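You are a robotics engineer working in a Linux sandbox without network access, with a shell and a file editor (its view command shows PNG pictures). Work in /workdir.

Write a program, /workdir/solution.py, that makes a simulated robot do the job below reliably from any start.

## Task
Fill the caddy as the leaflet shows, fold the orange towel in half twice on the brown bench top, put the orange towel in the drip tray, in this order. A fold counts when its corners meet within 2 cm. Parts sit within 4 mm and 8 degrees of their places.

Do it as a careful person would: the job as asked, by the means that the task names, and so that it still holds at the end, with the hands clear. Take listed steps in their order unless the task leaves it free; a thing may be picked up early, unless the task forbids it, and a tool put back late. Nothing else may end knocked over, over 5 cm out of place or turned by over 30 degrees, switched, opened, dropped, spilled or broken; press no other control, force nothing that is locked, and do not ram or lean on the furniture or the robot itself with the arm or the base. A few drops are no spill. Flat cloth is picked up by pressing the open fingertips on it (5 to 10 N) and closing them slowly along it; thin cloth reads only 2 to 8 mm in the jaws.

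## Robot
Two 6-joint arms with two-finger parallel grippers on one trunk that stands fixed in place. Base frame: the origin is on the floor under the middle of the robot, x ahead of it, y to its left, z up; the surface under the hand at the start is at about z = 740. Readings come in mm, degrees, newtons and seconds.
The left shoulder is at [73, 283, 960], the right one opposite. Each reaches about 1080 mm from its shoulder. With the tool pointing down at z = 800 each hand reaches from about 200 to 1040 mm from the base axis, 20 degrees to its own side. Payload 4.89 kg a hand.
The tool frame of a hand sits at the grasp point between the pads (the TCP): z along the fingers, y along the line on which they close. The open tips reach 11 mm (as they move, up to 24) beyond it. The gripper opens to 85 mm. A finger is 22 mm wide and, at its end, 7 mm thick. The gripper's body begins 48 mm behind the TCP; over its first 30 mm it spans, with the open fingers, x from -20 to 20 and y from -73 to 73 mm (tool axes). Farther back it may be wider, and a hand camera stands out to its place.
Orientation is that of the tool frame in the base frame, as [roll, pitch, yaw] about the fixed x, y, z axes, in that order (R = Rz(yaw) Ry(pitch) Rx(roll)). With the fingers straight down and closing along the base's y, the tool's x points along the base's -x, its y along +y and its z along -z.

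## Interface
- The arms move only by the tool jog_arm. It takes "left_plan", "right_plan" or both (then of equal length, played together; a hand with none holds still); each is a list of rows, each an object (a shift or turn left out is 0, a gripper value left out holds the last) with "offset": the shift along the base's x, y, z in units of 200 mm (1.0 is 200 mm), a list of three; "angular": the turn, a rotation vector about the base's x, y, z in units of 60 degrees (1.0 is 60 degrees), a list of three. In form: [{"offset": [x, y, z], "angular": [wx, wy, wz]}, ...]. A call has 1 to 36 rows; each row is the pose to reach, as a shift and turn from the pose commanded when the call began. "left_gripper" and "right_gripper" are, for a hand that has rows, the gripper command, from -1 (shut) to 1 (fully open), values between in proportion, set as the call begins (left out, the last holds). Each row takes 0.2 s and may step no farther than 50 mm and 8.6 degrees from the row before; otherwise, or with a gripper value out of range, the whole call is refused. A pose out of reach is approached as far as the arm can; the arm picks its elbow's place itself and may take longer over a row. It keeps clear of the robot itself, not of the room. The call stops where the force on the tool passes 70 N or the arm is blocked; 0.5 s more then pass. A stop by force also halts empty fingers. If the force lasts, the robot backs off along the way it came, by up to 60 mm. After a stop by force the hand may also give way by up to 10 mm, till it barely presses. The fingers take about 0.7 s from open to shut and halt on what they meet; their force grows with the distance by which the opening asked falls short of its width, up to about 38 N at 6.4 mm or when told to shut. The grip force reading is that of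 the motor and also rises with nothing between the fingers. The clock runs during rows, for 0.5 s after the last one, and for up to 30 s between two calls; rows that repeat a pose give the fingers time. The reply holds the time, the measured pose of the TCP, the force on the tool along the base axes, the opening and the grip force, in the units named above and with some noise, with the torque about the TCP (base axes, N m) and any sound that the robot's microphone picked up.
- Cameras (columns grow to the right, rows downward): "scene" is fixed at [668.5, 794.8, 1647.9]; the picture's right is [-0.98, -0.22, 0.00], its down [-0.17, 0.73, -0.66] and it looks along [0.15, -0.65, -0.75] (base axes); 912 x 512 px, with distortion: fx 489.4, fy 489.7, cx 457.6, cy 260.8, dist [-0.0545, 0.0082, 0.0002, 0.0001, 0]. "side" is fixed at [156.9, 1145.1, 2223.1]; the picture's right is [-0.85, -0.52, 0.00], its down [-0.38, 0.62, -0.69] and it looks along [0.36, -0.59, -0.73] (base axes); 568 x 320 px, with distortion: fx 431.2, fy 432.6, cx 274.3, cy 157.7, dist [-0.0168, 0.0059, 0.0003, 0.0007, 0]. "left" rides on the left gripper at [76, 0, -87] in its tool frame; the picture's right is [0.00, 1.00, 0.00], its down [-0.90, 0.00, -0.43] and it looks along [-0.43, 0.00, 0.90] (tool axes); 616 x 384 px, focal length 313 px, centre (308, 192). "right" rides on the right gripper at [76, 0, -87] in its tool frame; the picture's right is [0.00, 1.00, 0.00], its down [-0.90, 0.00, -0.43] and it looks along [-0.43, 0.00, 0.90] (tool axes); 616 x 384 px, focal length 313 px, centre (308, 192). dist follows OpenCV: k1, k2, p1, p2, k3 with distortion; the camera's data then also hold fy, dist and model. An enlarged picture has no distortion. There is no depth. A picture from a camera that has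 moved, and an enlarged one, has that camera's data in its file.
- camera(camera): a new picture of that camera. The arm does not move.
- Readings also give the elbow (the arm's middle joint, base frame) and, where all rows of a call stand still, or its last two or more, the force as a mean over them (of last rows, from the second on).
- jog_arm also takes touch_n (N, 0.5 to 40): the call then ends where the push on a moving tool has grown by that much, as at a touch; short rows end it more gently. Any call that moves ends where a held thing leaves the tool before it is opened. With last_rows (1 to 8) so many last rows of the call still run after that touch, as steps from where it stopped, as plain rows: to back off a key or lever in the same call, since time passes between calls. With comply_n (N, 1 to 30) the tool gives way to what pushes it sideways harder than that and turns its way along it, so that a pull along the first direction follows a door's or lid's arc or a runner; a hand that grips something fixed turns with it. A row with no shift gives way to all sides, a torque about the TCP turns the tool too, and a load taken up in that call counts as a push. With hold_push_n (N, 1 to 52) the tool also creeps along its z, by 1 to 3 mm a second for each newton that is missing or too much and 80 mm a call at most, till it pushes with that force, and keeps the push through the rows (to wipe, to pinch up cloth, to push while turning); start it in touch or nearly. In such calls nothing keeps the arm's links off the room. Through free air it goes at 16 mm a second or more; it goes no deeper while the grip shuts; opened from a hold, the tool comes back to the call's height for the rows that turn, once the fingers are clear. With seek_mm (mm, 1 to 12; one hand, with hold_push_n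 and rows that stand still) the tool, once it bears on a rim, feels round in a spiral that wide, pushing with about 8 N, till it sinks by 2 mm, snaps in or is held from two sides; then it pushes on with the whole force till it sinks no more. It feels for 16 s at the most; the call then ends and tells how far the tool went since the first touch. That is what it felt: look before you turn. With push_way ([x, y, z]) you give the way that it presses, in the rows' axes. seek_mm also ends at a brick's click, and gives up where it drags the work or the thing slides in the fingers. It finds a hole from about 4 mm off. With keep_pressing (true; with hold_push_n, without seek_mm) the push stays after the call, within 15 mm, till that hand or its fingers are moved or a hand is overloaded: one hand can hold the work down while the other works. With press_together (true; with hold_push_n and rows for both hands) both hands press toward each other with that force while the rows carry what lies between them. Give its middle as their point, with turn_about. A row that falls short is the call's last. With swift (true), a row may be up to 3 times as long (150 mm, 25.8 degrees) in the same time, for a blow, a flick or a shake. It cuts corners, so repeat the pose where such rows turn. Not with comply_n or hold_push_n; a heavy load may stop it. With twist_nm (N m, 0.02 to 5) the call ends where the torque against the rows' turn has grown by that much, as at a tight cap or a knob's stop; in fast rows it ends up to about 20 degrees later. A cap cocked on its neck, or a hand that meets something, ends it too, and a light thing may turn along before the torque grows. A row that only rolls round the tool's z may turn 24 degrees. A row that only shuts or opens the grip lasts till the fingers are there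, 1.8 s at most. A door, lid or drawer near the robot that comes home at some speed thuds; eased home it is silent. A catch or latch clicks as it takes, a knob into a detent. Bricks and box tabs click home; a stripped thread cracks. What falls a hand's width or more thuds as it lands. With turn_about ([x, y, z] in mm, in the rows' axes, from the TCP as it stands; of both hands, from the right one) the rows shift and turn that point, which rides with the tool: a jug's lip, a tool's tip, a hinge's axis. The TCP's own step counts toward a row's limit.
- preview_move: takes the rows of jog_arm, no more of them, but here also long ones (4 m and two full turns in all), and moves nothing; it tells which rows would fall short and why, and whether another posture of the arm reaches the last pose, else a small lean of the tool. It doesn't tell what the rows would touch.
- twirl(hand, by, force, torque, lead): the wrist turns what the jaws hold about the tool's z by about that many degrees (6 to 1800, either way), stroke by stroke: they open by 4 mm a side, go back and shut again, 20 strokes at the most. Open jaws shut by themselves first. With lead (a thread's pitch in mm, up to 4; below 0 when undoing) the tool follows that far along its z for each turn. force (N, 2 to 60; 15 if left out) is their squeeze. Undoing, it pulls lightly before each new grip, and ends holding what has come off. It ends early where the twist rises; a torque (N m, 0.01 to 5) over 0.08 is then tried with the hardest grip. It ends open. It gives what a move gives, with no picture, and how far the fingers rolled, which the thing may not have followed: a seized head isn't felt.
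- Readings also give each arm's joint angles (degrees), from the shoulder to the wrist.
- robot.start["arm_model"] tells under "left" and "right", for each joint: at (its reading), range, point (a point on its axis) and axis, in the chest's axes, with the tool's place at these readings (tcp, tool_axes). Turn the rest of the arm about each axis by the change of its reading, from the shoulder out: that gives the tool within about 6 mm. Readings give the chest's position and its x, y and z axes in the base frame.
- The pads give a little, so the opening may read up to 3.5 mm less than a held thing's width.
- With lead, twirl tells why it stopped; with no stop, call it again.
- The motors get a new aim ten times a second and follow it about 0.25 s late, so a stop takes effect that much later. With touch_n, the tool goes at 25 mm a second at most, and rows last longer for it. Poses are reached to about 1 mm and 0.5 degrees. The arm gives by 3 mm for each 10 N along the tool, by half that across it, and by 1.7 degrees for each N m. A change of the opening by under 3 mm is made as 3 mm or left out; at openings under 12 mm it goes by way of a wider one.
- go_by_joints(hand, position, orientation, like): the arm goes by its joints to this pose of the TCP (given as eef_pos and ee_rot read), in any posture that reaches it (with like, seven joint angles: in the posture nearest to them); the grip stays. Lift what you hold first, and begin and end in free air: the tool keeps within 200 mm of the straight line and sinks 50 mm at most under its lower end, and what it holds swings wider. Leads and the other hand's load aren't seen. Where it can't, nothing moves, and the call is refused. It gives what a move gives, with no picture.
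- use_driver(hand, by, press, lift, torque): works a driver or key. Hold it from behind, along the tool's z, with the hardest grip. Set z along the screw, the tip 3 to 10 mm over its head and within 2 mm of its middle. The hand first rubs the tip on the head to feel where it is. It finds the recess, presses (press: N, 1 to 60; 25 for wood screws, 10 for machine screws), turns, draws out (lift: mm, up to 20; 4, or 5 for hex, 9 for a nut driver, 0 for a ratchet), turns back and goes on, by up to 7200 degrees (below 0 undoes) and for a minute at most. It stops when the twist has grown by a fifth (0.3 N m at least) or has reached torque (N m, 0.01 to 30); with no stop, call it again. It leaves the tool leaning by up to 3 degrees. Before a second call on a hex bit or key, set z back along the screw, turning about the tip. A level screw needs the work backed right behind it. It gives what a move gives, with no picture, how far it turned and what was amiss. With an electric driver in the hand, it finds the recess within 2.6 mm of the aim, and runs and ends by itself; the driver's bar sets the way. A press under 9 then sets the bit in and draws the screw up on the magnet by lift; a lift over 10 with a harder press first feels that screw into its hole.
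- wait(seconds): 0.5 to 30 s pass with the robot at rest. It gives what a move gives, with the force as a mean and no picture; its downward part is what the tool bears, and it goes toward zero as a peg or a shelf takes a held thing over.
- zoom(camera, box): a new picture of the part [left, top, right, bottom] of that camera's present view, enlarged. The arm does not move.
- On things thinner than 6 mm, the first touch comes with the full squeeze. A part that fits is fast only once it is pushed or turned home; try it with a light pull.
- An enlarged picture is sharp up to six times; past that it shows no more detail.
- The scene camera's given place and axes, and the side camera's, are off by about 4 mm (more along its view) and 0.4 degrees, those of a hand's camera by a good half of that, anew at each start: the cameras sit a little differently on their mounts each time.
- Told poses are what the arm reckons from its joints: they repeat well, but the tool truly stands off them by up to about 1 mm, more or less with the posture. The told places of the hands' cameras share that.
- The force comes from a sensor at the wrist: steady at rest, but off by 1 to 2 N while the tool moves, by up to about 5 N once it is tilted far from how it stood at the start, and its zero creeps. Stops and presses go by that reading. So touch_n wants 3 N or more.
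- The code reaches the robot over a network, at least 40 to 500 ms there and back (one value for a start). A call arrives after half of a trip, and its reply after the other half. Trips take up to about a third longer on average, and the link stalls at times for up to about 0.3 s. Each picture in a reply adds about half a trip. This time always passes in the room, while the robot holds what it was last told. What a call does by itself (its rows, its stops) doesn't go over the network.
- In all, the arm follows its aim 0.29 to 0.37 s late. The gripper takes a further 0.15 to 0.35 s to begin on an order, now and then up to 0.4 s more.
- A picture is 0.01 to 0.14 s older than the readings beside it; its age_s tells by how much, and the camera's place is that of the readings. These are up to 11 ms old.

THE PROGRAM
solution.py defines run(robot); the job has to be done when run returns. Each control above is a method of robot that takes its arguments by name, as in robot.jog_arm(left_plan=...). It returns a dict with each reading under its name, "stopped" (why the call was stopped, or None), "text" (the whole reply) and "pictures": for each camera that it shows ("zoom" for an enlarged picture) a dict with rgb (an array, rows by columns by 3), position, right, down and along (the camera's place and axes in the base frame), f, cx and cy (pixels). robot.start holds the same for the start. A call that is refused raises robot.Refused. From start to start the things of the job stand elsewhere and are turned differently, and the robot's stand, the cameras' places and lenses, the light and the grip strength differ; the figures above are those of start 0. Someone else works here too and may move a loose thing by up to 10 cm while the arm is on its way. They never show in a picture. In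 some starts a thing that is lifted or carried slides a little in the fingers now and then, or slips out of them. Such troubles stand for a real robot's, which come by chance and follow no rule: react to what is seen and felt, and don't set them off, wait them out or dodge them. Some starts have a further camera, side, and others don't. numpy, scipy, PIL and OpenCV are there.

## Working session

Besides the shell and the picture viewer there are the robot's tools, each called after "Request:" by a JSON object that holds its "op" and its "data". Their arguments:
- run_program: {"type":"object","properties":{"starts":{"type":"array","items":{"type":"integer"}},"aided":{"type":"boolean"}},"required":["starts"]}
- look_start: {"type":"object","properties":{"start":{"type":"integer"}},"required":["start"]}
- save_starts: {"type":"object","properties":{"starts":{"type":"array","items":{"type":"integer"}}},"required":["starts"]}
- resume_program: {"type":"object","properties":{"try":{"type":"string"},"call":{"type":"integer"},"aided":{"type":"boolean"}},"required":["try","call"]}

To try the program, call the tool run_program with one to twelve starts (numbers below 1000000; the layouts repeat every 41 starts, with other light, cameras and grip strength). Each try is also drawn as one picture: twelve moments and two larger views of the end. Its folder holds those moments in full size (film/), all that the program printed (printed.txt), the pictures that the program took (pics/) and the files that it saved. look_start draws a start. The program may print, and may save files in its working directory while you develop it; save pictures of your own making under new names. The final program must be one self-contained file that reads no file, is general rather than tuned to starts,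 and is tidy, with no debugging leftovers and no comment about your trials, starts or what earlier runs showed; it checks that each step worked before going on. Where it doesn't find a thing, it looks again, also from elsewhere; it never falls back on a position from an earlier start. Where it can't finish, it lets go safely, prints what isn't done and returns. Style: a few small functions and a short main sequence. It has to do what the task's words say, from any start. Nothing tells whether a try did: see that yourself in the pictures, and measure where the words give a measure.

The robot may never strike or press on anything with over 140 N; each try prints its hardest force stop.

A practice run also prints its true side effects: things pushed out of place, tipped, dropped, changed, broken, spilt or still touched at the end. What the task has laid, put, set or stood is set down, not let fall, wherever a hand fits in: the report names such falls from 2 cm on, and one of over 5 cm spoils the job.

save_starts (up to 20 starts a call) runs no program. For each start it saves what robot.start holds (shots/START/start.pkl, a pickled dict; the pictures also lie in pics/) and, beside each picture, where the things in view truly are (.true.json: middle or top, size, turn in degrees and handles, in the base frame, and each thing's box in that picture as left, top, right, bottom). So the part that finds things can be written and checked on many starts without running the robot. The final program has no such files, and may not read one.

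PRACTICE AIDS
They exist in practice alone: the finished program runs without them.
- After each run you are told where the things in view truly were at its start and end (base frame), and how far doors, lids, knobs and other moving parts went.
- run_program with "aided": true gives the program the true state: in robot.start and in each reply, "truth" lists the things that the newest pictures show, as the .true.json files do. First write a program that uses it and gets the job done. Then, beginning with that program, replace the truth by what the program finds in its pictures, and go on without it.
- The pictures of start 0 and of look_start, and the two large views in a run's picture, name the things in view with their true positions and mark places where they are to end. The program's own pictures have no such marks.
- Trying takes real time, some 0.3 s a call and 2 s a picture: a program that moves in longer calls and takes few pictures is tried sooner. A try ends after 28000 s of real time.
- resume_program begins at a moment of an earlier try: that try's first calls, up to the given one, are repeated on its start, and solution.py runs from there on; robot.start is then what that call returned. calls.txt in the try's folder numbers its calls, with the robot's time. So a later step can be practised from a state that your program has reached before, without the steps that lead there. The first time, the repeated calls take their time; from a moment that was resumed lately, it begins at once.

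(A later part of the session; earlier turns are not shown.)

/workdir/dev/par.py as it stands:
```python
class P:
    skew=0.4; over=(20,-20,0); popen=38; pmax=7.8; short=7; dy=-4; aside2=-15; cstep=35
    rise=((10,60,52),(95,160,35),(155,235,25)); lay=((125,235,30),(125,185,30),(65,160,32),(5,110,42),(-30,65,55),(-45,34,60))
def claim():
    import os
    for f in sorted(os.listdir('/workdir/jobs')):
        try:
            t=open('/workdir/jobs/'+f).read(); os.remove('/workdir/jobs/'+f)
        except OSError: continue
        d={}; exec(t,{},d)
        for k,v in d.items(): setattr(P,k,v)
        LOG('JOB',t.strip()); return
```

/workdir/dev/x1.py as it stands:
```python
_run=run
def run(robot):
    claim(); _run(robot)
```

```bash
cd /workdir; cat src/c_caddy.py
```

```text
# ---------------------------------------------------------------- finding the caddy and its parts

SURE, LIKELY = 0.58, 0.75
POCKET_LEVEL = (CADDY_TOP + POCKET_FLOOR) / 2
CLEAR_OF_FINGERS = [116, 10, 500, 250]


def overlook(middle, height):
    """The pose from which a hand's camera sees the bench around a point."""
    lean = np.clip((middle[0] - 820) / 12, 0, 25)
    return tips_at([middle[0] + 48 - height * (0.25 + lean / 55), middle[1], BENCH + height], 0, lean)


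def pocket_place(caddy, part):
    return np.array([*placed(caddy, part.pocket.offset), caddy[2]])


def find_caddy(arms, seated, last=None):
    middles = [(730, 370), (730, 520), (730, 200), (880, 370), (730, 0)]
    for middle in middles if last is None else [last[:2]] + middles:
        eye = arms.look(LEFT, overlook(middle, 240), grip=85)
        place, unlike = search(eye, caddy_with(seated), middle, (110, 130))
        if unlike < SURE:
            return place
    raise Trouble("the caddy was not found")


def floor_under(part, xy, caddy):
    if np.linalg.norm(xy - pocket_place(caddy, part)[:2]) < 10:
        return POCKET_FLOOR
    return CADDY_TOP if (np.abs(local(caddy, xy)) < (80, 135)).all() else BENCH


def find_parts(arms, parts, caddy):
    """(part, place, floor) of the loose parts in sight, looking round until the first of them is among these."""
    best = {}
    for middle in (940, 370), caddy[:2], (900, 170), (900, 540), (720, 170), (720, 540):
        eye = arms.look(LEFT, overlook(middle, 320), CLEAR_OF_FINGERS, grip=85)
        for part in parts:
            if part.name in best and best[part.name][0] < SURE:
                continue
            place, unlike = search(eye, part, middle, (170, 250))
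            floor = floor_under(part, place[:2], caddy)
            if floor > BENCH:
                place, unlike = search(eye, part, place[:2], (15, 15), floor)
            if unlike < best.get(part.name, [LIKELY])[0]:
                best[part.name] = unlike, (part, place, floor)
        if best.get(parts[0].name, [np.inf])[0] < SURE:
            break
    if parts[0].name not in best:
        raise Trouble(f"the {parts[0].name} was not found standing anywhere")
    return [best[part.name][1] for part in parts if part.name in best]


def pocket_middle(eye, part, place):
    """The xy of the middle of a part's pocket, or None unless it shows whole and empty near that place."""
    view, grid = eye.plan(place, (36, 36), POCKET_LEVEL, 0.4)
    red = view @ [1, -0.5, -0.5]
    _, blobs = cv2.connectedComponents((red > 0.4 * np.median(red[80:101, 80:101])).astype("u1"))
    blob = blobs == blobs[90, 90]
    whole = 0.65 < blob.sum() * 0.4 ** 2 / cv2.contourArea(outline(part.pocket).astype("f4")) < 1.1
    return grid[blob].mean(0) if whole and blobs[90, 90] else None


def calibrate(arms, caddy):
    """Work out how the left camera sits on its mount, from several views of the pockets."""
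    views = ((-25, 0, 140), 0, 0), ((0, 190, 250), -90, 22), ((-10, 0, 280), 0, 0), ((0, 20, 250), 90, -10)
    sightings = []
    for shift, heading, lean in views:
        arms.go(LEFT, tips_at(np.add([*caddy[:2], BENCH], shift), heading, lean), rest=1)
        picture = arms.picture(LEFT)
        eye = Eye(picture)
        middles = {part.pocket.offset: pocket_middle(eye, part, pocket_place(caddy, part)) for part in PARTS}
        seen = [(picture, offset, eye.pixel(xy, POCKET_LEVEL)) for offset, xy in middles.items() if xy is not None]
        if len(seen) < 4:
            return False
        sightings += seen

    def errors(values):
        misses = [Eye(picture, values[:6]).point(pixel, POCKET_LEVEL) - placed(values[6:], offset)
                  for picture, offset, pixel in sightings]
        return np.r_[np.ravel(misses) / 0.3, values[:3] / 2.5, values[3:6] / 0.25]

    result = least_squares(errors, np.r_[np.zeros(6), caddy], loss="soft_l1")
    if result.fun.std() > 2:
        return False
    arms.correction[LEFT] = result.x[:6]
    return True


# ---------------------------------------------------------------- planning a part's move

# heading: of the hand against the part. height: of the fingertips over the part's foot.
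Grasp = namedtuple("Grasp", "heading lean width opening height")
HOVER = UP * 75


def grasp_pose(grasp, place, floor):
    """The hand's pose when it holds a part that stands at a place."""
    return tips_at([*place[:2], floor + grasp.height], place[2] + grasp.heading, grasp.lean, opening=grasp.width)


def hand_points(pose, opening):
    """Points on the fingers and the camera."""
    profile = [(0, 7, 11), (8, 14, 11), (38, 14, 11), (48, 33, 14), (70, 40, 20)]
    fingers = [(x * breadth, side * (opening / 2 + y * thickness), tip_reach(opening) - height)
               for height, thickness, breadth in profile for x, y, side in product((-1, 0, 1), (0, 1), (-1, 1))]
    return pose[0] + pose[1].apply(fingers + list(product((62, 98), (-15, 15), [-80])))


def gaps(points, things):
    """How far points lie beside and above each solid layer of the things, given as (thing, place, floor)."""
    beside, above = [], []
    for thing, place, floor in things:
        for layer in thing.layers[:3]:
            half, rounding = (0, layer.shape / 2) if np.isscalar(layer.shape) else (np.divide(layer.shape, 2), 0)
            outside = np.maximum(np.abs(local(place, points[..., :2]) - layer.offset) - half, 0)
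            beside.append(np.linalg.norm(outside, axis=-1) - rounding)
            above.append(points[..., 2] - floor - layer.high)
    return np.array(beside), np.array(above)


def choose_grasp(part, ends, others):
    """The grasp with most room at both ends, given as (place, floor), leaning no more than the reach demands."""
    shape, options, yaw = part.layers[part.hold[0]].shape, [], ends[0][0][2]
    if np.isscalar(shape):
        sides = [(heading - yaw, shape) for heading in range(-105, 106, 15)]
    else:
        sides = [(0, shape[1]), (90, shape[0]), (-90, shape[0]), (180, shape[1])]
    for (heading, width), lean, spare in product(sides, range(0, 40, 5), (16, 9)):
        grasp = Grasp(heading, lean, width, width + spare, part.hold[1] + 8 * np.sin(np.radians(lean)))
        poses = [grasp_pose(grasp, *end) for end in ends]
        turns = [abs(wrap(place[2] + heading)) for place, _ in ends]
        if max(turns) < 140 and all(in_reach(LEFT, shifted(*stop)) for stop in product(poses, (0, HOVER))):
            points = np.vstack([hand_points(pose, grasp.opening) for pose in poses])
            room = np.maximum(*gaps(points, others)).min(initial=12)
            options.append((lean / 4 + turns[0] / 60 + (16 - spare) / 2 + width / 10 - room, grasp))
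    if not options:
        raise Trouble(f"the {part.name} is out of reach")
    return min(options)[1]


def choose_route(part, grasp, place, goal, caddy, others):
    """Poses that carry a part low over the bench and the caddy, round tall things rather than over them."""
    detours = [[]] + [[(x, y)] for x, y in product((-30, 120), (-190, -65, 65, 190))]
    detours += [[(120, y), (-30, y)] for y in (-190, 190)]
    foot, routes = np.vstack([outline(part.layers[0]), [0, 0]]), []
    for detour in detours:
        corners = np.array([place[:2], *[placed(caddy, corner) for corner in detour], goal[:2]])
        way = np.r_[0, np.linalg.norm(np.diff(corners, axis=0), axis=1).cumsum()] + np.arange(len(corners)) / 1000
        marks = np.linspace(0, way[-1], int(way[-1] / 16) + 2)
        stops = np.c_[np.interp(marks, way, corners[:, 0]), np.interp(marks, way, corners[:, 1]),
                      np.linspace(place[2], goal[2], len(marks))]
        points = np.array([np.vstack([hand_points(grasp_pose(grasp, stop, 0), grasp.width),
                                      np.c_[placed(stop, foot), np.zeros(len(foot))]]) for stop in stops])
        beside, above = gaps(points, others + [(caddy_with([]), caddy, BENCH)])
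        levels = maximum_filter1d(np.where(beside < 10, -above, BENCH).max(axis=(0, 2), initial=BENCH), 3) + 11
        routes.append((((levels - BENCH) ** 2).sum(), [grasp_pose(grasp, *stop) for stop in zip(stops, levels)]))
    return min(routes, key=lambda route: route[0])[1]


# ---------------------------------------------------------------- filling the caddy

TAPS = [(0, 0), (1.8, 0), (-1.8, 0), (0.9, 1.6), (-0.9, -1.6), (-0.9, 1.6), (0.9, -1.6),
        (3.6, 0), (-3.6, 0), (5.4, 0), (-5.4, 0), (2.7, 1.6), (-2.7, -1.6), (-2.7, 1.6), (2.7, -1.6)]


def turned_near(part, place, yaw):
    """The same place, with the one of the part's equivalent yaws that is nearest to a given one."""
    return np.array([*place[:2], yaw + (wrap(place[2] - yaw, part.period) if part.period else 0)])


def close_up(arms, part, grasp, place, floor):
    """An enlarged picture of a place from just above, with the hand turned as for the grasp."""
    position, rotation = shifted(grasp_pose(grasp, place, floor), HOVER)
    height = max(layer.high for layer in part.layers)
    ray = rotation.inv().apply([*place[:2], floor + height / 2] - position) - [76, 0, -87]
    scale = 313 / (ray @ [-0.43, 0, 0.9])
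    middle = np.array([308, 192]) + scale * np.array([ray[1], ray @ [-0.9, 0, -0.43]])
    half = np.array([1.6, 1]) * scale * (radius(part) + height / 4 + 12)
    box = np.clip(np.r_[middle - half, middle + half], 0, [616, 384] * 2)
    return arms.look(LEFT, (position, rotation), [int(side) for side in box], grip=max(grasp.opening, 60))


def inspect(arms, part, grasp, place, floor):
    """The exact place of a part that is expected at a place, or None if it is not there."""
    found, unlike = search(close_up(arms, part, grasp, place, floor), part, place[:2], (12, 12), floor)
    return turned_near(part, found, place[2]) if unlike < LIKELY + (floor > BENCH) * 0.2 else None


def holds(arms, grasp):
    return abs(arms.opening(LEFT) - grasp.width) < 5


def release(arms, grasp):
    arms.stay([LEFT], 3, grip=grasp.width + 9)
    arms.go(LEFT, shifted(arms.pose(LEFT), HOVER))


def take(arms, part, grasp, ends, others):
    """Look closely at a part and close the fingers on it; returns the grasp and the part's exact place."""
    place, floor = ends[0]
    for _ in range(3):
        expected, place = place, inspect(arms, part, grasp, place, floor)
        if place is None:
            raise Slip(f"the {part.name} is not where it was seen")
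        if (np.abs(place - expected) < (5, 5, 12)).all():
            break
        grasp = choose_grasp(part, [(place, floor), ends[1]], others)
    pose = grasp_pose(grasp, place, floor)
    above = max(layer.high for layer in part.layers) - grasp.height + 10
    arms.go(LEFT, shifted(pose, UP * above), grip=grasp.opening, rest=2)
    if arms.go(LEFT, pose, step=8, touch_n=8, rest=1) or arms.pose(LEFT)[0][2] < pose[0][2] + 3:
        arms.stay([LEFT], grip=0)
        if holds(arms, grasp):
            return grasp, place
    release(arms, grasp)
    raise Slip(f"the fingers did not close on the {part.name}")


def touch_down(arms, pose, clearance):
    """Lower the held part toward a pose till it touches; returns how far above the pose that is."""
    arms.go(LEFT, shifted(pose, UP * clearance), rest=1)
    arms.go(LEFT, shifted(pose, -UP * 7), step=2, touch_n=4)
    return arms.pose(LEFT)[0][2] - pose[0][2]


def insert(arms, grasp, goal, tolerance):
    """Lower the held part into its pocket, tapping round if it stops on the rim; True if it reaches the bottom."""
    bottom, axes, height = grasp_pose(grasp, goal, POCKET_FLOOR), about("z", goal[2] + grasp.heading), 0
    for miss in TAPS:
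        height = touch_down(arms, shifted(bottom, axes.apply([*miss, 0])), max(height, 5) + 8)
        if abs(height) < tolerance or not holds(arms, grasp):
            return holds(arms, grasp)
        arms.go(LEFT, shifted(arms.pose(LEFT), UP * 9))
    return False


def stow(arms, part, caddy, spots):
    """One try at moving a part into its pocket; True if it is felt to go home and is then seen to sit there.

    A part that does not go home, or lies on the caddy, is stood on the last of the spots where it was taken from."""
    number, pocket = PARTS.index(part), pocket_place(caddy, part)
    (_, place, floor), *others = find_parts(arms, PARTS[number:], caddy)
    others += [(other, pocket_place(caddy, other), POCKET_FLOOR) for other in PARTS[:number]]
    fresh, home = floor == BENCH or not spots, False
    ends = (turned_near(part, place, pocket[2]), floor), (pocket, POCKET_FLOOR) if fresh else (spots[-1], BENCH)
    grasp = choose_grasp(part, ends, others)
    if fresh:
        middle = pocket_middle(close_up(arms, part, grasp, pocket, POCKET_FLOOR), part, pocket)
        if middle is None:
            return False
        pocket[:2] = middle
    grasp, place = take(arms, part, grasp, ends, others)
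    if fresh:
        spots.append(place)
        carried = arms.go(LEFT, *choose_route(part, grasp, place, pocket, caddy, others), step=20)
        home, place = carried and insert(arms, grasp, pocket, 1.8 if len(spots) < 4 else 4.5), pocket
    if not home and holds(arms, grasp):
        if arms.go(LEFT, *choose_route(part, grasp, place, spots[-1], caddy, others), step=20):
            touch_down(arms, grasp_pose(grasp, spots[-1], BENCH), 11)
    release(arms, grasp)
    seen = inspect(arms, part, grasp, pocket, POCKET_FLOOR) if home else None
    return seen is not None and np.hypot(*(seen - pocket)[:2]) < 3 and abs(seen[2] - pocket[2]) < 6.5


def seat(arms, part, caddy, seated):
    """Try till a part sits in its pocket; returns where the caddy then is."""
    spots = []
    for _ in range(7):
        caddy = find_caddy(arms, seated, caddy)
        with suppress(Slip):
            if stow(arms, part, caddy, spots):
                return caddy
    raise Trouble(f"the {part.name} is not seen to sit in its pocket")


def fill_caddy(arms):
    """Seat the parts in the order of the leaflet; returns what could not be done."""
    caddy, seated, undone = find_caddy(arms, []), [], []
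    if not calibrate(arms, caddy):
        calibrate(arms, find_caddy(arms, []))
    for part in PARTS:
        try:
            caddy = seat(arms, part, caddy, seated)
            seated.append(part)
        except Trouble as trouble:
            undone.append(str(trouble))
            let_go(arms)
    arms.go(LEFT, overlook(caddy[:2], 300))
    return undone
```

```bash
cd /workdir; cat dev/b.sh dev/x2.py dev/q.sh; echo ----; cat dev/ts.py; ls jobs; python3 dev/ts.py 100; python3 dev/ts.py 101
```

```text
#!/bin/bash
cd /workdir; cat src/a_core.py src/b_things.py src/c_caddy.py src/d_towel.py src/e_main.py dev/hook.py dev/par.py ${1:-dev/x1.py} > solution.py; python3 -c "import ast;ast.parse(open('solution.py').read())"
_run=run
def fill_caddy(arms):
    calibrate(arms,find_caddy(arms,[])); arms.go(LEFT,overlook((710,370),300)); return []
def run(robot):
    claim(); _run(robot)
#!/bin/bash
rm -f /workdir/jobs/*; i=10; for j in "$@"; do echo "$j" > /workdir/jobs/$i; i=$((i+1)); done
----
import sys,glob,re,numpy as np,os
os.chdir('/workdir')
Ns=sys.argv[1:] or [sorted(os.listdir('runs'))[-1][:3]]
def C(l): return np.array([float(x) for x in re.findall(r'-?\d+',l[l.index('[['):l.index(']]')])]).reshape(4,3)
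def f(v): return '%d,%d'%tuple(np.round(v[:2]))
def rot(v,a): a=np.radians(a); return np.array([v[0]*np.cos(a)+v[1]*np.sin(a),-v[0]*np.sin(a)+v[1]*np.cos(a)])
def sp(c): return max(np.linalg.norm((a-b)[:2]) for a in c for b in c)
def rel(c,a=0): return ' '.join(f(rot(x-c[0],a)) for x in c[1:])+' (%.0f)'%sp(c)
for N in Ns:
  for d in sorted(glob.glob(f'runs/{N}_*'),key=lambda d:int(d.split('start')[1])):
    L=open(d+'/log.txt').read().split('\n'); out=[]; job=''; a=0; on=0
    def nxt(i,k='TRUE'):
        for l in L[i:]:
            if k in l: return l
    for i,l in enumerate(L):
        try:
            if l.startswith('JOB'): job=l[4:]
            elif l.startswith('@towel'): on=1
            elif l.startswith('seats'): out.append(l[12:]+'\n   ')
            elif l.startswith('stowed False'): out.append('retry:'+[x for x in L[:i] if x.startswith('=====')][-1].split()[2])
            elif l.startswith('@fold1') and nxt(i): c=C(nxt(i)); out.append('F1 '+f(c[0]-c[1])+' '+f(c[3]-c[2]))
            elif l.startswith('grip') and on: out.append('g'+l[5:].replace(' ','/'))
            elif l.startswith('end'): out.append('e')
            elif l.startswith('@fold2') and nxt(i): out.append('| F2 '+rel(C(nxt(i))))
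            elif l.startswith('tray '): a=float(l.split(']')[0].split()[-1])
            elif l.startswith('@laid') and nxt(i): out.append('| TR '+rel(C(nxt(i)),a)+' top'+nxt(i).split('top')[1].split()[0])
            elif l.startswith('followed') and l!='followed [0.00 0.00 0.00]': out.append(l)
            elif l.startswith('    #') or l.startswith('!'): out.append('{'+l.strip()[:90]+'}')
        except Exception as e: out.append('?')
    p=[l for l in open(d+'/printed.txt').read().split('\n') if l.startswith('Not done') or 'Error' in l]
    print(d[5:],job,*out,*p)
100_start135  g3.9/3.9 F1 0,-1 -2,-1 e g4.8 | F2 -8,9 -10,13 -9,5 (16) e e g8.7 | TR -12,11 -11,10 1,3 (16) top778
100_start139  g4.5/4.5 F1 -2,1 -4,0 e g5.1 | F2 -9,8 -11,14 -10,6 (18) e e g9.6 | TR -11,10 -10,14 3,5 (17) top781
100_start147  g4.0/4.3 F1 -2,0 -1,0 e g5.2 | F2 -3,4 -10,8 -8,3 (13) e e g8.8 | TR -8,5 -7,7 2,1 (11) top778
100_start148  g4.4/4.4 F1 0,0 -2,-1 e g5.4 | F2 -3,1 -8,5 -5,-2 (9) e e g9.9 | TR -5,0 -4,0 6,-5 (12) top773
100_start149  g4.3/4.3 F1 0,-1 -2,-1 e g5.5 | F2 -6,8 -9,8 -8,4 (12) e e g9.9 | TR -9,11 -6,10 3,4 (14) top781
100_start150  g4.6/4.6 F1 0,-2 -3,-1 e g5.7 | F2 -3,1 -11,6 -6,-1 (13) e e e g9.9 | TR -6,-1 -6,2 4,-4 (12) top774
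100_start151  g4.4/4.0 F1 0,-2 -3,-2 e g5.2 | F2 -1,-1 -10,4 -2,-1 (11) e e g9.2 | TR -3,-4 -5,1 9,-5 (15) top773
100_start152  g4.0/4.0 F1 -1,0 -2,-1 e g4.3 | F2 -2,3 -8,10 -4,0 (13) e e e g8.6 | TR -7,3 -7,6 4,-2 (13) top775
100_start164  g4.9/3.8 F1 -1,0 -3,-1 e e g5.2 | F2 -3,2 -12,7 -2,0 (14) e e g9.4 | TR -6,1 -6,6 9,-2 (17) top776
100_start165  g3.9/4.5 F1 1,-1 -2,-2 e g5.1 | F2 -2,0 -13,7 -5,0 (15) e e g9.3 | TR -4,0 -6,3 8,-2 (14) top771Traceback (most recent call last):
  File "/workdir/dev/ts.py", line 11, in <module>
    L=open(d+'/log.txt').read().split('\n'); out=[]; job=''; a=0; on=0
      ~~~~^^^^^^^^^^^^^^
FileNotFoundError: [Errno 2] No such file or directory: 'runs/101_start205/log.txt'
```

```bash
cd /workdir; rm -f jobs/*; dev/b.sh dev/x2.py; echo ok
```

```text
ok
```

Request:
{"op": "run_program", "data": {"starts": [166,167,168,169,170,171,172,173,174,175,176,177], "aided": true}}

```text
start 166: the program ran to its end; ended at 222 s after 98 calls; force stops 0; side effects: none; picture: runs/104_start166/film.png
truly, at the start (base frame, mm): mains filter middle [871.0, 218.0, 767.0], turned -57.0 degrees; grease tub middle [856.0, 482.0, 759.0], turned -77.0 degrees; blanking cap middle [942.0, 262.0, 750.0], turned -57.0 degrees; door catch middle [1003.0, 261.0, 754.0], turned -66.0 degrees; sealed bearing middle [852.0, 337.0, 747.0], turned -75.0 degrees; thermostat middle [1011.0, 439.0, 755.0], turned -83.0 degrees; tape reel middle [931.0, 340.0, 748.0], turned -81.0 degrees; motor brush middle [896.0, 409.0, 754.0], turned -99.0 degrees; orange towel middle [805.0, -15.0, 744.0], its own corners [[671.0, -225.0, 743.0], [944.0, -225.0, 743.0], [953.0, 192.0, 743.0], [657.0, 194.0, 744.0]], 99% lying open; brown bench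 top top [960.0, 0.0, 740.0], turned -90.0 degrees; drip top [850.0, -425.0, 744.0], turned -69.0 degrees; spares caddy middle [710.0, 370.0, 748.0], turned -90.0 degrees; drip tray middle [850.0, -425.0, 752.0], turned -69.0 degrees
truly, at the end (base frame, mm): mains filter middle [871.0, 218.0, 767.0], turned -57.0 degrees; grease tub middle [856.0, 482.0, 759.0], turned -77.0 degrees; blanking cap middle [942.0, 262.0, 750.0], turned -57.0 degrees; door catch middle [1003.0, 261.0, 754.0], turned -66.0 degrees; sealed bearing middle [852.0, 337.0, 747.0], turned -75.0 degrees; thermostat middle [1011.0, 439.0, 755.0], turned -83.0 degrees; tape reel middle [931.0, 340.0, 748.0], turned -81.0 degrees; motor brush middle [896.0, 409.0, 754.0], turned -99.0 degrees; orange towel middle [878.0, -424.0, 756.0], its own corners [[806.0, -521.0, 747.0], [802.0, -519.0, 752.0], [800.0, -518.0, 759.0], [815.0, -521.0, 766.0]], 26% lying open; brown bench top top [960.0, 0.0, 740.0], turned -90.0 degrees; drip top [850.0, -425.0, 744.0], turned -69.0 degrees; drip tray middle [850.0, -425.0, 752.0], turned -69.0 degrees; spares caddy middle [710.0, 370.0, 748.0], turned -90.0 degrees
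The caddy is filled and the folded towel lies in the tray.

start 167: the program ran to its end; ended at 210 s after 100 calls; force stops 0; side effects: none; picture: runs/104_start167/film.png
truly, at the start (base frame, mm): mains filter middle [1014.0, 225.0, 767.0], turned -74.0 degrees; grease tub middle [875.0, 498.0, 759.0], turned -72.0 degrees; blanking cap middle [872.0, 220.0, 750.0], turned -103.0 degrees; door catch middle [935.0, 240.0, 754.0], turned -97.0 degrees; sealed bearing middle [849.0, 332.0, 747.0], turned -89.0 degrees; thermostat middle [1054.0, 509.0, 755.0], turned -103.0 degrees; tape reel middle [951.0, 389.0, 748.0], turned -46.0 degrees; motor brush middle [843.0, 426.0, 754.0], turned -60.0 degrees; orange towel middle [805.0, -15.0, 744.0], its own corners [[671.0, -225.0, 743.0], [944.0, -225.0, 743.0], [953.0, 192.0, 743.0], [657.0, 194.0, 744.0]], 99% lying open; brown bench top top [960.0, 0.0, 740.0], turned -90.0 degrees; drip top [890.0, -392.0, 744.0], turned -112.0 degrees; spares caddy middle [710.0, 370.0, 748.0], turned -90.0 degrees
truly, at the end (base frame, mm): mains filter middle [1014.0, 225.0, 767.0], turned -74.0 degrees; grease tub middle [875.0, 498.0, 759.0], turned -72.0 degrees; blanking cap middle [872.0, 220.0, 750.0], turned -103.0 degrees; door catch middle [935.0, 240.0, 754.0], turned -97.0 degrees; sealed bearing middle [849.0, 332.0, 747.0], turned -89.0 degrees; thermostat middle [1054.0, 509.0, 755.0], turned -103.0 degrees; tape reel middle [951.0, 389.0, 748.0], turned -46.0 degrees; motor brush middle [843.0, 426.0, 754.0], turned -60.0 degrees; orange towel middle [913.0, -408.0, 755.0], its own corners [[797.0, -431.0, 747.0], [792.0, -430.0, 753.0], [791.0, -427.0, 759.0], [801.0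, -438.0, 766.0]], 26% lying open; brown bench top top [960.0, 0.0, 740.0], turned -90.0 degrees; drip top [890.0, -392.0, 744.0], turned -112.0 degrees; spares caddy middle [710.0, 370.0, 748.0], turned -90.0 degrees; drip tray middle [890.0, -392.0, 752.0], turned -112.0 degrees
The caddy is filled and the folded towel lies in the tray.

start 168: the program ran to its end; ended at 203 s after 98 calls; force stops 0; side effects: none; picture: runs/104_start168/film.png
truly, at the start (base frame, mm): mains filter middle [936.0, 238.0, 767.0], turned -91.0 degrees; grease tub middle [864.0, 482.0, 759.0], turned -101.0 degrees; blanking cap middle [866.0, 253.0, 750.0], turned -61.0 degrees; door catch middle [966.0, 295.0, 754.0], turned -83.0 degrees; sealed bearing middle [841.0, 338.0, 747.0], turned -80.0 degrees; thermostat middle [924.0, 496.0, 755.0], turned -91.0 degrees; tape reel middle [945.0, 386.0, 748.0], turned -63.0 degrees; motor brush middle [873.0, 420.0, 754.0], turned -85.0 degrees; orange towel middle [805.0, -15.0, 744.0], its own corners [[671.0, -225.0, 743.0], [944.0, -225.0, 743.0], [953.0, 192.0, 743.0], [657.0, 194.0, 744.0]], 99% lying open; brown bench top top [960.0, 0.0, 740.0], turned -90.0 degrees; drip top [890.0, -401.0, 744.0], turned -64.0 degrees; spares caddy middle [710.0, 370.0, 748.0], turned -90.0 degrees
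truly, at the end (base frame, mm): mains filter middle [936.0, 238.0, 767.0], turned -91.0 degrees; grease tub middle [864.0, 482.0, 759.0], turned -101.0 degrees; blanking cap middle [866.0, 253.0, 750.0], turned -61.0 degrees; door catch middle [966.0, 295.0, 754.0], turned -83.0 degrees; sealed bearing middle [841.0, 338.0, 747.0], turned -80.0 degrees; thermostat middle [924.0, 496.0, 755.0], turned -91.0 degrees; tape reel middle [945.0, 386.0, 748.0], turned -63.0 degrees; motor brush middle [873.0, 420.0, 754.0], turned -85.0 degrees; orange towel middle [919.0, -396.0, 756.0], its own corners [[853.0, -497.0, 747.0], [847.0, -496.0, 752.0], [847.0, -496.0, 758.0], [862.0, -498.0, 766.0]], 27% lying open; brown bench top top [960.0, 0.0, 740.0], turned -90.0 degrees; drip top [890.0, -401.0, 744.0], turned -64.0 degrees; spares caddy middle [710.0, 370.0, 748.0], turned -90.0 degrees; drip tray middle [890.0, -401.0, 752.0], turned -64.0 degrees
The caddy is filled and the folded towel lies in the tray.

start 169: the program ran to its end; ended at 212 s after 96 calls; force stops 0; side effects: none; picture: runs/104_start169/film.png
truly, at the start (base frame, mm): mains filter middle [983.0, 272.0, 767.0], turned -94.0 degrees; grease tub middle [861.0, 507.0, 759.0], turned -48.0 degrees; blanking cap middle [860.0, 266.0, 750.0], turned -93.0 degrees; door catch middle [922.0, 270.0, 754.0], turned -82.0 degrees; sealed bearing middle [847.0, 341.0, 747.0], turned -90.0 degrees; thermostat middle [1039.0, 511.0, 755.0], turned -98.0 degrees; tape reel middle [966.0, 465.0, 748.0], turned -58.0 degrees; motor brush middle [848.0, 437.0, 754.0], turned -63.0 degrees; orange towel middle [805.0, -15.0, 744.0], its own corners [[671.0, -225.0, 743.0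], [944.0, -225.0, 743.0], [953.0, 192.0, 743.0], [657.0, 194.0, 744.0]], 99% lying open; brown bench top top [960.0, 0.0, 740.0], turned -90.0 degrees; drip top [795.0, -433.0, 744.0], turned -85.0 degrees; spares caddy middle [710.0, 370.0, 748.0], turned -90.0 degrees; drip tray middle [795.0, -433.0, 752.0], turned -85.0 degrees
truly, at the end (base frame, mm): mains filter middle [983.0, 272.0, 767.0], turned -94.0 degrees; grease tub middle [861.0, 507.0, 759.0], turned -48.0 degrees; blanking cap middle [860.0, 266.0, 750.0], turned -93.0 degrees; door catch middle [922.0, 270.0, 754.0], turned -82.0 degrees; sealed bearing middle [847.0, 341.0, 747.0], turned -90.0 degrees; thermostat middle [1039.0, 511.0, 755.0], turned -98.0 degrees; tape reel middle [966.0, 465.0, 748.0], turned -58.0 degrees; motor brush middle [848.0, 437.0, 754.0], turned -63.0 degrees; orange towel middle [825.0, -435.0, 756.0], its own corners [[731.0, -511.0, 747.0], [725.0, -510.0, 753.0], [725.0, -505.0, 759.0], [738.0, -510.0, 766.0]], 26% lying open; brown bench top top [960.0, 0.0, 740.0], turned -90.0 degrees; drip top [795.0, -433.0, 744.0], turned -85.0 degrees; drip tray middle [795.0, -433.0, 752.0], turned -85.0 degrees; spares caddy middle [710.0, 370.0, 748.0], turned -90.0 degrees; leaflet middle [1137.0, 195.0, 873.0], turned -89.0 degrees
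The caddy is filled and the folded towel lies in the tray.

start 170: the program ran to its end; ended at 205 s after 94 calls; force stops 0; side effects: none; picture: runs/104_start170/film.png
truly, at the start (base frame, mm): mains filter middle [953.0, 240.0, 767.0], turned -86.0 degrees; grease tub middle [858.0, 524.0, 759.0], turned -100.0 degrees; blanking cap middle [855.0, 265.0, 750.0], turned -56.0 degrees; door catch middle [961.0, 319.0, 754.0], turned -106.0 degrees; sealed bearing middle [844.0, 357.0, 747.0], turned -83.0 degrees; thermostat middle [937.0, 534.0, 755.0], turned -95.0 degrees; tape reel middle [919.0, 437.0, 748.0], turned -85.0 degrees; motor brush middle [897.0, 368.0, 754.0], turned -87.0 degrees; orange towel middle [805.0, -15.0, 744.0], its own corners [[671.0, -225.0, 743.0], [944.0, -225.0, 743.0], [953.0, 192.0, 743.0], [657.0, 194.0, 744.0]], 99% lying open; brown bench top top [960.0, 0.0, 740.0], turned -90.0 degrees; drip top [768.0, -381.0, 744.0], turned -96.0 degrees; spares caddy middle [710.0, 370.0, 748.0], turned -90.0 degrees; drip tray middle [768.0, -381.0, 752.0], turned -96.0 degrees
truly, at the end (base frame, mm): mains filter middle [953.0, 240.0, 767.0], turned -86.0 degrees; grease tub middle [858.0, 524.0, 759.0], turned -100.0 degrees; blanking cap middle [855.0, 265.0, 750.0], turned -56.0 degrees; door catch middle [961.0, 319.0, 754.0], turned -106.0 degrees; sealed bearing middle [844.0, 357.0, 747.0], turned -83.0 degrees; thermostat middle [937.0, 534.0, 755.0], turned -95.0 degrees; tape reel middle [919.0, 437.0, 748.0], turned -85.0 degrees; motor brush middle [897.0, 368.0, 754.0], turned -87.0 degrees; orange towel middle [796.0, -394.0, 755.0], its own corners [[690.0, -451.0, 747.0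], [688.0, -452.0, 753.0], [686.0, -450.0, 759.0], [700.0, -456.0, 766.0]], 26% lying open; brown bench top top [960.0, 0.0, 740.0], turned -90.0 degrees; drip top [768.0, -381.0, 744.0], turned -96.0 degrees; drip tray middle [768.0, -381.0, 752.0], turned -96.0 degrees; spares caddy middle [710.0, 370.0, 748.0], turned -90.0 degrees; leaflet middle [1103.0, 301.0, 873.0], turned -93.0 degrees
The caddy is filled and the folded towel lies in the tray.

start 171: the program ran to its end; ended at 224 s after 104 calls; force stops 0; side effects: none; picture: runs/104_start171/film.png
truly, at the start (base frame, mm): mains filter middle [905.0, 233.0, 767.0], turned -71.0 degrees; grease tub middle [854.0, 529.0, 759.0], turned -89.0 degrees; blanking cap middle [845.0, 227.0, 750.0], turned -70.0 degrees; door catch middle [953.0, 292.0, 754.0], turned -86.0 degrees; sealed bearing middle [847.0, 354.0, 747.0], turned -82.0 degrees; thermostat middle [998.0, 525.0, 755.0], turned -108.0 degrees; tape reel middle [930.0, 427.0, 748.0], turned -77.0 degrees; motor brush middle [854.0, 428.0, 754.0], turned -88.0 degrees; orange towel middle [805.0, -15.0, 744.0], its own corners [[671.0, -225.0, 743.0], [944.0, -225.0, 743.0], [953.0, 192.0, 743.0], [657.0, 194.0, 744.0]], 99% lying open; brown bench top top [960.0, 0.0, 740.0], turned -90.0 degrees; drip top [836.0, -435.0, 744.0], turned -82.0 degrees; spares caddy middle [710.0, 370.0, 748.0], turned -90.0 degrees; drip tray middle [836.0, -435.0, 752.0], turned -82.0 degrees
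truly, at the end (base frame, mm): mains filter middle [905.0, 233.0, 767.0], turned -71.0 degrees; grease tub middle [854.0, 529.0, 759.0], turned -89.0 degrees; blanking cap middle [845.0, 227.0, 750.0], turned -70.0 degrees; door catch middle [953.0, 292.0, 754.0], turned -86.0 degrees; sealed bearing middle [847.0, 354.0, 747.0], turned -82.0 degrees; thermostat middle [998.0, 525.0, 755.0], turned -108.0 degrees; tape reel middle [930.0, 427.0, 748.0], turned -77.0 degrees; motor brush middle [854.0, 428.0, 754.0], turned -88.0 degrees; orange towel middle [860.0, -436.0, 755.0], its own corners [[770.0, -514.0, 747.0], [765.0, -515.0, 753.0], [763.0, -514.0, 759.0], [777.0, -518.0, 766.0]], 27% lying open; brown bench top top [960.0, 0.0, 740.0], turned -90.0 degrees; drip top [836.0, -435.0, 744.0], turned -82.0 degrees; drip tray middle [836.0, -435.0, 752.0], turned -82.0 degrees; spares caddy middle [710.0, 370.0, 748.0], turned -90.0 degrees
The caddy is filled and the folded towel lies in the tray.

start 172: the program ran to its end; ended at 214 s after 98 calls; force stops 0; side effects: none; picture: runs/104_start172/film.png
truly, at the start (base frame, mm): mains filter middle [976.0, 219.0, 767.0], turned -106.0 degrees; grease tub middle [868.0, 522.0, 759.0], turned -56.0 degrees; blanking cap middle [878.0, 275.0, 750.0], turned -87.0 degrees; door catch middle [932.0, 298.0, 754.0], turned -79.0 degrees; sealed bearing middle [854.0, 355.0, 747.0], turned -85.0 degrees; thermostat middle [1024.0, 514.0, 755.0], turned -110.0 degrees; tape reel middle [934.0, 428.0, 748.0], turned -99.0 degrees; motor brush middle [852.0, 450.0, 754.0], turned -103.0 degrees; orange towel middle [805.0, -15.0, 744.0], its own corners [[671.0, -225.0, 743.0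], [944.0, -225.0, 743.0], [953.0, 192.0, 743.0], [657.0, 194.0, 744.0]], 99% lying open; brown bench top top [960.0, 0.0, 740.0], turned -90.0 degrees; drip top [796.0, -415.0, 744.0], turned -97.0 degrees; spares caddy middle [710.0, 370.0, 748.0], turned -90.0 degrees; drip tray middle [796.0, -415.0, 752.0], turned -97.0 degrees
truly, at the end (base frame, mm): mains filter middle [976.0, 219.0, 767.0], turned -106.0 degrees; grease tub middle [868.0, 522.0, 759.0], turned -56.0 degrees; blanking cap middle [878.0, 275.0, 750.0], turned -87.0 degrees; door catch middle [932.0, 298.0, 754.0], turned -79.0 degrees; sealed bearing middle [854.0, 355.0, 747.0], turned -85.0 degrees; thermostat middle [1024.0, 514.0, 755.0], turned -110.0 degrees; tape reel middle [934.0, 428.0, 748.0], turned -99.0 degrees; motor brush middle [852.0, 450.0, 754.0], turned -103.0 degrees; orange towel middle [822.0, -429.0, 756.0], its own corners [[715.0, -482.0, 747.0], [710.0, -482.0, 753.0], [710.0, -478.0, 759.0], [722.0, -487.0, 766.0]], 26% lying open; brown bench top top [960.0, 0.0, 740.0], turned -90.0 degrees; drip top [796.0, -415.0, 744.0], turned -97.0 degrees; drip tray middle [796.0, -415.0, 752.0], turned -97.0 degrees; spares caddy middle [710.0, 370.0, 748.0], turned -90.0 degrees; leaflet middle [1134.0, 189.0, 873.0], turned -99.0 degrees
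The caddy is filled and the folded towel lies in the tray.

start 173: the program ran to its end; ended at 230 s after 103 calls; force stops 0; side effects: none; picture: runs/104_start173/film.png
truly, at the start (base frame, mm): mains filter middle [967.0, 231.0, 767.0], turned -54.0 degrees; grease tub middle [878.0, 500.0, 759.0], turned -78.0 degrees; blanking cap middle [834.0, 274.0, 750.0], turned -89.0 degrees; door catch middle [921.0, 302.0, 754.0], turned -110.0 degrees; sealed bearing middle [857.0, 334.0, 747.0], turned -85.0 degrees; thermostat middle [954.0, 514.0, 755.0], turned -97.0 degrees; tape reel middle [948.0, 384.0, 748.0], turned -107.0 degrees; motor brush middle [835.0, 410.0, 754.0], turned -71.0 degrees; orange towel middle [805.0, -15.0, 744.0], its own corners [[671.0, -225.0, 743.0], [944.0, -225.0, 743.0], [953.0, 192.0, 743.0], [657.0, 194.0, 744.0]], 99% lying open; brown bench top top [960.0, 0.0, 740.0], turned -90.0 degrees; drip top [820.0, -398.0, 744.0], turned -79.0 degrees; spares caddy middle [710.0, 370.0, 748.0], turned -90.0 degrees; drip tray middle [820.0, -398.0, 752.0], turned -79.0 degrees
truly, at the end (base frame, mm): mains filter middle [967.0, 231.0, 767.0], turned -54.0 degrees; grease tub middle [878.0, 500.0, 759.0], turned -78.0 degrees; blanking cap middle [834.0, 274.0, 750.0], turned -89.0 degrees; door catch middle [921.0, 302.0, 754.0], turned -110.0 degrees; sealed bearing middle [857.0, 334.0, 747.0], turned -85.0 degrees; thermostat middle [954.0, 514.0, 755.0], turned -97.0 degrees; tape reel middle [948.0, 384.0, 748.0], turned -107.0 degrees; motor brush middle [835.0, 410.0, 754.0], turned -71.0 degrees; orange towel middle [841.0, -397.0, 755.0], its own corners [[754.0, -480.0, 747.0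], [750.0, -481.0, 753.0], [748.0, -479.0, 759.0], [764.0, -483.0, 766.0]], 26% lying open; brown bench top top [960.0, 0.0, 740.0], turned -90.0 degrees; drip top [820.0, -398.0, 744.0], turned -79.0 degrees; drip tray middle [820.0, -398.0, 752.0], turned -79.0 degrees; spares caddy middle [710.0, 370.0, 748.0], turned -90.0 degrees
The caddy is filled and the folded towel lies in the tray.

start 174: the program ran to its end; ended at 212 s after 96 calls; force stops 0; side effects: none; picture: runs/104_start174/film.png
truly, at the start (base frame, mm): mains filter middle [848.0, 215.0, 767.0], turned -83.0 degrees; grease tub middle [836.0, 541.0, 759.0], turned -84.0 degrees; blanking cap middle [841.0, 268.0, 750.0], turned -47.0 degrees; door catch middle [930.0, 289.0, 754.0], turned -72.0 degrees; sealed bearing middle [862.0, 356.0, 747.0], turned -80.0 degrees; thermostat middle [1025.0, 510.0, 755.0], turned -77.0 degrees; tape reel middle [936.0, 386.0, 748.0], turned -85.0 degrees; motor brush middle [866.0, 446.0, 754.0], turned -81.0 degrees; orange towel middle [805.0, -15.0, 744.0], its own corners [[671.0, -225.0, 743.0], [944.0, -225.0, 743.0], [953.0, 192.0, 743.0], [657.0, 194.0, 744.0]], 99% lying open; brown bench top top [960.0, 0.0, 740.0], turned -90.0 degrees; drip top [780.0, -415.0, 744.0], turned -104.0 degrees; spares caddy middle [710.0, 370.0, 748.0], turned -90.0 degrees; drip tray middle [780.0, -415.0, 752.0], turned -104.0 degrees
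truly, at the end (base frame, mm): mains filter middle [848.0, 215.0, 767.0], turned -83.0 degrees; grease tub middle [836.0, 541.0, 759.0], turned -84.0 degrees; blanking cap middle [841.0, 268.0, 750.0], turned -47.0 degrees; door catch middle [930.0, 289.0, 754.0], turned -72.0 degrees; sealed bearing middle [862.0, 356.0, 747.0], turned -80.0 degrees; thermostat middle [1025.0, 510.0, 755.0], turned -77.0 degrees; tape reel middle [936.0, 386.0, 748.0], turned -85.0 degrees; motor brush middle [866.0, 446.0, 754.0], turned -81.0 degrees; orange towel middle [806.0, -428.0, 756.0], its own corners [[693.0, -471.0, 747.0], [689.0, -466.0, 752.0], [689.0, -462.0, 759.0], [699.0, -472.0, 765.0]], 26% lying open; brown bench top top [960.0, 0.0, 740.0], turned -90.0 degrees; drip top [780.0, -415.0, 744.0], turned -104.0 degrees; drip tray middle [780.0, -415.0, 752.0], turned -104.0 degrees; spares caddy middle [710.0, 370.0, 748.0], turned -90.0 degrees; leaflet middle [1127.0, 250.0, 873.0], turned -78.0 degrees
The caddy is filled and the folded towel lies in the tray.

start 175: the program ran to its end; ended at 236 s after 98 calls; force stops 0; side effects: none; picture: runs/104_start175/film.png
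truly, at the start (base frame, mm): mains filter middle [926.0, 250.0, 767.0], turned -71.0 degrees; grease tub middle [873.0, 541.0, 759.0], turned -91.0 degrees; blanking cap middle [852.0, 268.0, 750.0], turned -107.0 degrees; door catch middle [996.0, 236.0, 754.0], turned -105.0 degrees; sealed bearing middle [837.0, 348.0, 747.0], turned -96.0 degrees; thermostat middle [930.0, 487.0, 755.0], turned -86.0 degrees; tape reel middle [984.0, 371.0, 748.0], turned -74.0 degrees; motor brush middle [873.0, 468.0, 754.0], turned -57.0 degrees; orange towel middle [805.0, -15.0, 744.0], its own corners [[671.0, -225.0, 743.0], [944.0, -225.0, 743.0], [953.0, 192.0, 743.0], [657.0, 194.0, 744.0]], 99% lying open; brown bench top top [960.0, 0.0, 740.0], turned -90.0 degrees; drip top [857.0, -420.0, 744.0], turned -76.0 degrees; spares caddy middle [710.0, 370.0, 748.0], turned -90.0 degrees; drip tray middle [857.0, -420.0, 752.0], turned -76.0 degrees
truly, at the end (base frame, mm): mains filter middle [926.0, 250.0, 767.0], turned -71.0 degrees; grease tub middle [873.0, 541.0, 759.0], turned -91.0 degrees; blanking cap middle [852.0, 268.0, 750.0], turned -107.0 degrees; door catch middle [996.0, 236.0, 754.0], turned -105.0 degrees; sealed bearing middle [837.0, 348.0, 747.0], turned -96.0 degrees; thermostat middle [930.0, 487.0, 755.0], turned -86.0 degrees; tape reel middle [984.0, 371.0, 748.0], turned -74.0 degrees; motor brush middle [873.0, 468.0, 754.0], turned -57.0 degrees; orange towel middle [886.0, -423.0, 755.0], its own corners [[806.0, -510.0, 747.0], [798.0, -510.0, 752.0], [797.0, -507.0, 759.0], [809.0, -509.0, 766.0]], 26% lying open; brown bench top top [960.0, 0.0, 740.0], turned -90.0 degrees; drip top [857.0, -420.0, 744.0], turned -76.0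 degrees; drip tray middle [857.0, -420.0, 752.0], turned -76.0 degrees; spares caddy middle [710.0, 370.0, 748.0], turned -90.0 degrees
The caddy is filled and the folded towel lies in the tray.

start 176: the program ran to its end; ended at 248 s after 121 calls; force stops 0; side effects: none; picture: runs/104_start176/film.png
truly, at the start (base frame, mm): mains filter middle [935.0, 248.0, 767.0], turned -50.0 degrees; grease tub middle [850.0, 507.0, 759.0], turned -89.0 degrees; blanking cap middle [845.0, 281.0, 750.0], turned -83.0 degrees; door catch middle [937.0, 321.0, 754.0], turned -82.0 degrees; sealed bearing middle [843.0, 349.0, 747.0], turned -67.0 degrees; thermostat middle [1050.0, 487.0, 755.0], turned -91.0 degrees; tape reel middle [989.0, 395.0, 748.0], turned -101.0 degrees; motor brush middle [840.0, 449.0, 754.0], turned -99.0 degrees; orange towel middle [805.0, -15.0, 744.0], its own corners [[671.0, -225.0, 743.0], [944.0, -225.0, 743.0], [953.0, 192.0, 743.0], [657.0, 194.0, 744.0]], 99% lying open; brown bench top top [960.0, 0.0, 740.0], turned -90.0 degrees; drip top [898.0, -391.0, 744.0], turned -77.0 degrees; spares caddy middle [710.0, 370.0, 748.0], turned -90.0 degrees
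truly, at the end (base frame, mm): mains filter middle [935.0, 248.0, 767.0], turned -50.0 degrees; grease tub middle [850.0, 507.0, 759.0], turned -89.0 degrees; blanking cap middle [845.0, 281.0, 750.0], turned -83.0 degrees; door catch middle [937.0, 321.0, 754.0], turned -82.0 degrees; sealed bearing middle [843.0, 349.0, 747.0], turned -67.0 degrees; thermostat middle [1050.0, 487.0, 755.0], turned -91.0 degrees; tape reel middle [989.0, 395.0, 748.0], turned -101.0 degrees; motor brush middle [840.0, 449.0, 754.0], turned -99.0 degrees; orange towel middle [932.0, -396.0, 757.0], its own corners [[856.0, -484.0, 747.0], [849.0, -479.0, 752.0], [840.0, -481.0, 758.0], [849.0, -484.0, 765.0]], 27% lying open; brown bench top top [960.0, 0.0, 740.0], turned -90.0 degrees; drip top [898.0, -391.0, 744.0], turned -77.0 degrees; spares caddy middle [710.0, 370.0, 748.0], turned -90.0 degrees; drip tray middle [898.0, -391.0, 752.0], turned -77.0 degrees
The caddy is filled and the folded towel lies in the tray.

start 177: the program ran to its end; ended at 208 s after 100 calls; force stops 0; side effects: none; picture: runs/104_start177/film.png
truly, at the start (base frame, mm): mains filter middle [913.0, 262.0, 767.0], turned -87.0 degrees; grease tub middle [871.0, 525.0, 759.0], turned -106.0 degrees; blanking cap middle [848.0, 233.0, 750.0], turned -74.0 degrees; door catch middle [902.0, 346.0, 754.0], turned -75.0 degrees; sealed bearing middle [841.0, 348.0, 747.0], turned -82.0 degrees; thermostat middle [955.0, 501.0, 755.0], turned -69.0 degrees; tape reel middle [971.0, 369.0, 748.0], turned -74.0 degrees; motor brush middle [867.0, 439.0, 754.0], turned -102.0 degrees; orange towel middle [805.0, -15.0, 744.0], its own corners [[671.0, -225.0, 743.0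], [944.0, -225.0, 743.0], [953.0, 192.0, 743.0], [657.0, 194.0, 744.0]], 99% lying open; brown bench top top [960.0, 0.0, 740.0], turned -90.0 degrees; drip top [783.0, -401.0, 744.0], turned -78.0 degrees; spares caddy middle [710.0, 370.0, 748.0], turned -90.0 degrees; drip tray middle [783.0, -401.0, 752.0], turned -78.0 degrees
truly, at the end (base frame, mm): mains filter middle [913.0, 262.0, 767.0], turned -87.0 degrees; grease tub middle [871.0, 525.0, 759.0], turned -106.0 degrees; blanking cap middle [848.0, 233.0, 750.0], turned -74.0 degrees; door catch middle [902.0, 346.0, 754.0], turned -75.0 degrees; sealed bearing middle [841.0, 348.0, 747.0], turned -82.0 degrees; thermostat middle [955.0, 501.0, 755.0], turned -69.0 degrees; tape reel middle [971.0, 369.0, 748.0], turned -74.0 degrees; motor brush middle [867.0, 439.0, 754.0], turned -102.0 degrees; orange towel middle [812.0, -403.0, 756.0], its own corners [[726.0, -486.0, 747.0], [716.0, -480.0, 752.0], [715.0, -481.0, 759.0], [734.0, -488.0, 766.0]], 26% lying open; brown bench top top [960.0, 0.0, 740.0], turned -90.0 degrees; drip top [783.0, -401.0, 744.0], turned -78.0 degrees; drip tray middle [783.0, -401.0, 752.0], turned -78.0 degrees; spares caddy middle [710.0, 370.0, 748.0], turned -90.0 degrees
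The caddy is filled and the folded towel lies in the tray.
```

```bash
cd /workdir; python3 dev/ts.py 104
```

```text
104_start166  g4.3/4.3 F1 0,-1 -3,-2 e g5.8 | F2 -2,2 -9,6 -3,-1 (11) e e g10.1 | TR -3,3 -5,5 8,-3 (15) top774
104_start167  g4.4/4.4 F1 -1,0 -3,0 e g5.5 | F2 -3,0 -13,5 -6,-1 (14) e e g9.7 | TR -5,-1 -7,1 6,-5 (15) top772
104_start168  g4.5/4.5 F1 0,-1 -1,-1 e g5.6 | F2 -2,3 -10,8 -7,1 (13) e e g9.6 | TR -5,4 -5,4 8,-5 (15) top777
104_start169  g4.4/4.4 F1 0,-1 -3,-2 e g5.2 | F2 -2,2 -9,9 -4,1 (13) e e g9.6 | TR -6,1 -5,6 7,0 (14) top774
104_start170  g4.5/4.5 F1 0,-1 -2,-2 e g5.6 | F2 -2,-1 -9,3 -1,-2 (9) e e g10.1 | TR -2,-1 -4,1 10,-4 (15) top770
104_start171  g4.0/4.0 F1 -2,1 -3,0 e g5.1 | F2 -3,1 -10,4 -6,-2 (11) e e g9.1 | TR -5,0 -7,1 6,-5 (15) top774
104_start172  g4.4/4.4 F1 0,-1 -2,-1 e g5.2 | F2 -3,2 -7,8 -2,-1 (11) e e g10.0 | TR -5,-1 -5,3 8,-4 (15) top776
104_start173  g4.9/4.3 F1 0,0 -2,-1 e g5.6 | F2 -2,1 -9,7 -4,-1 (11) e e e g10.1 | TR -4,0 -6,2 9,-5 (16) top770
104_start174  g4.5/4.5 F1 -1,0 -2,0 e g5.3 | F2 -2,2 -10,9 -7,1 (13) e e g9.5 | TR -5,4 -6,8 6,0 (14) top779
104_start175  g4.3/4.3 F1 -1,1 -2,0 e g5.6 | F2 -5,4 -11,10 -11,4 (15) e e g9.9 | TR -8,2 -8,5 3,0 (12) top774
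104_start176  g4.5/3.8 F1 -1,-1 -1,-1 e e e e g5.2 | F2 -2,7 -19,10 -17,6 (21) e e g7.7 | TR -6,6 -15,6 -7,2 (16) top781
104_start177  g4.0/4.0 F1 0,0 -1,-1 e g4.8 | F2 -6,7 -12,10 -10,3 (16) e e g8.8 | TR -9,8 -10,7 7,-4 (20) top777
```

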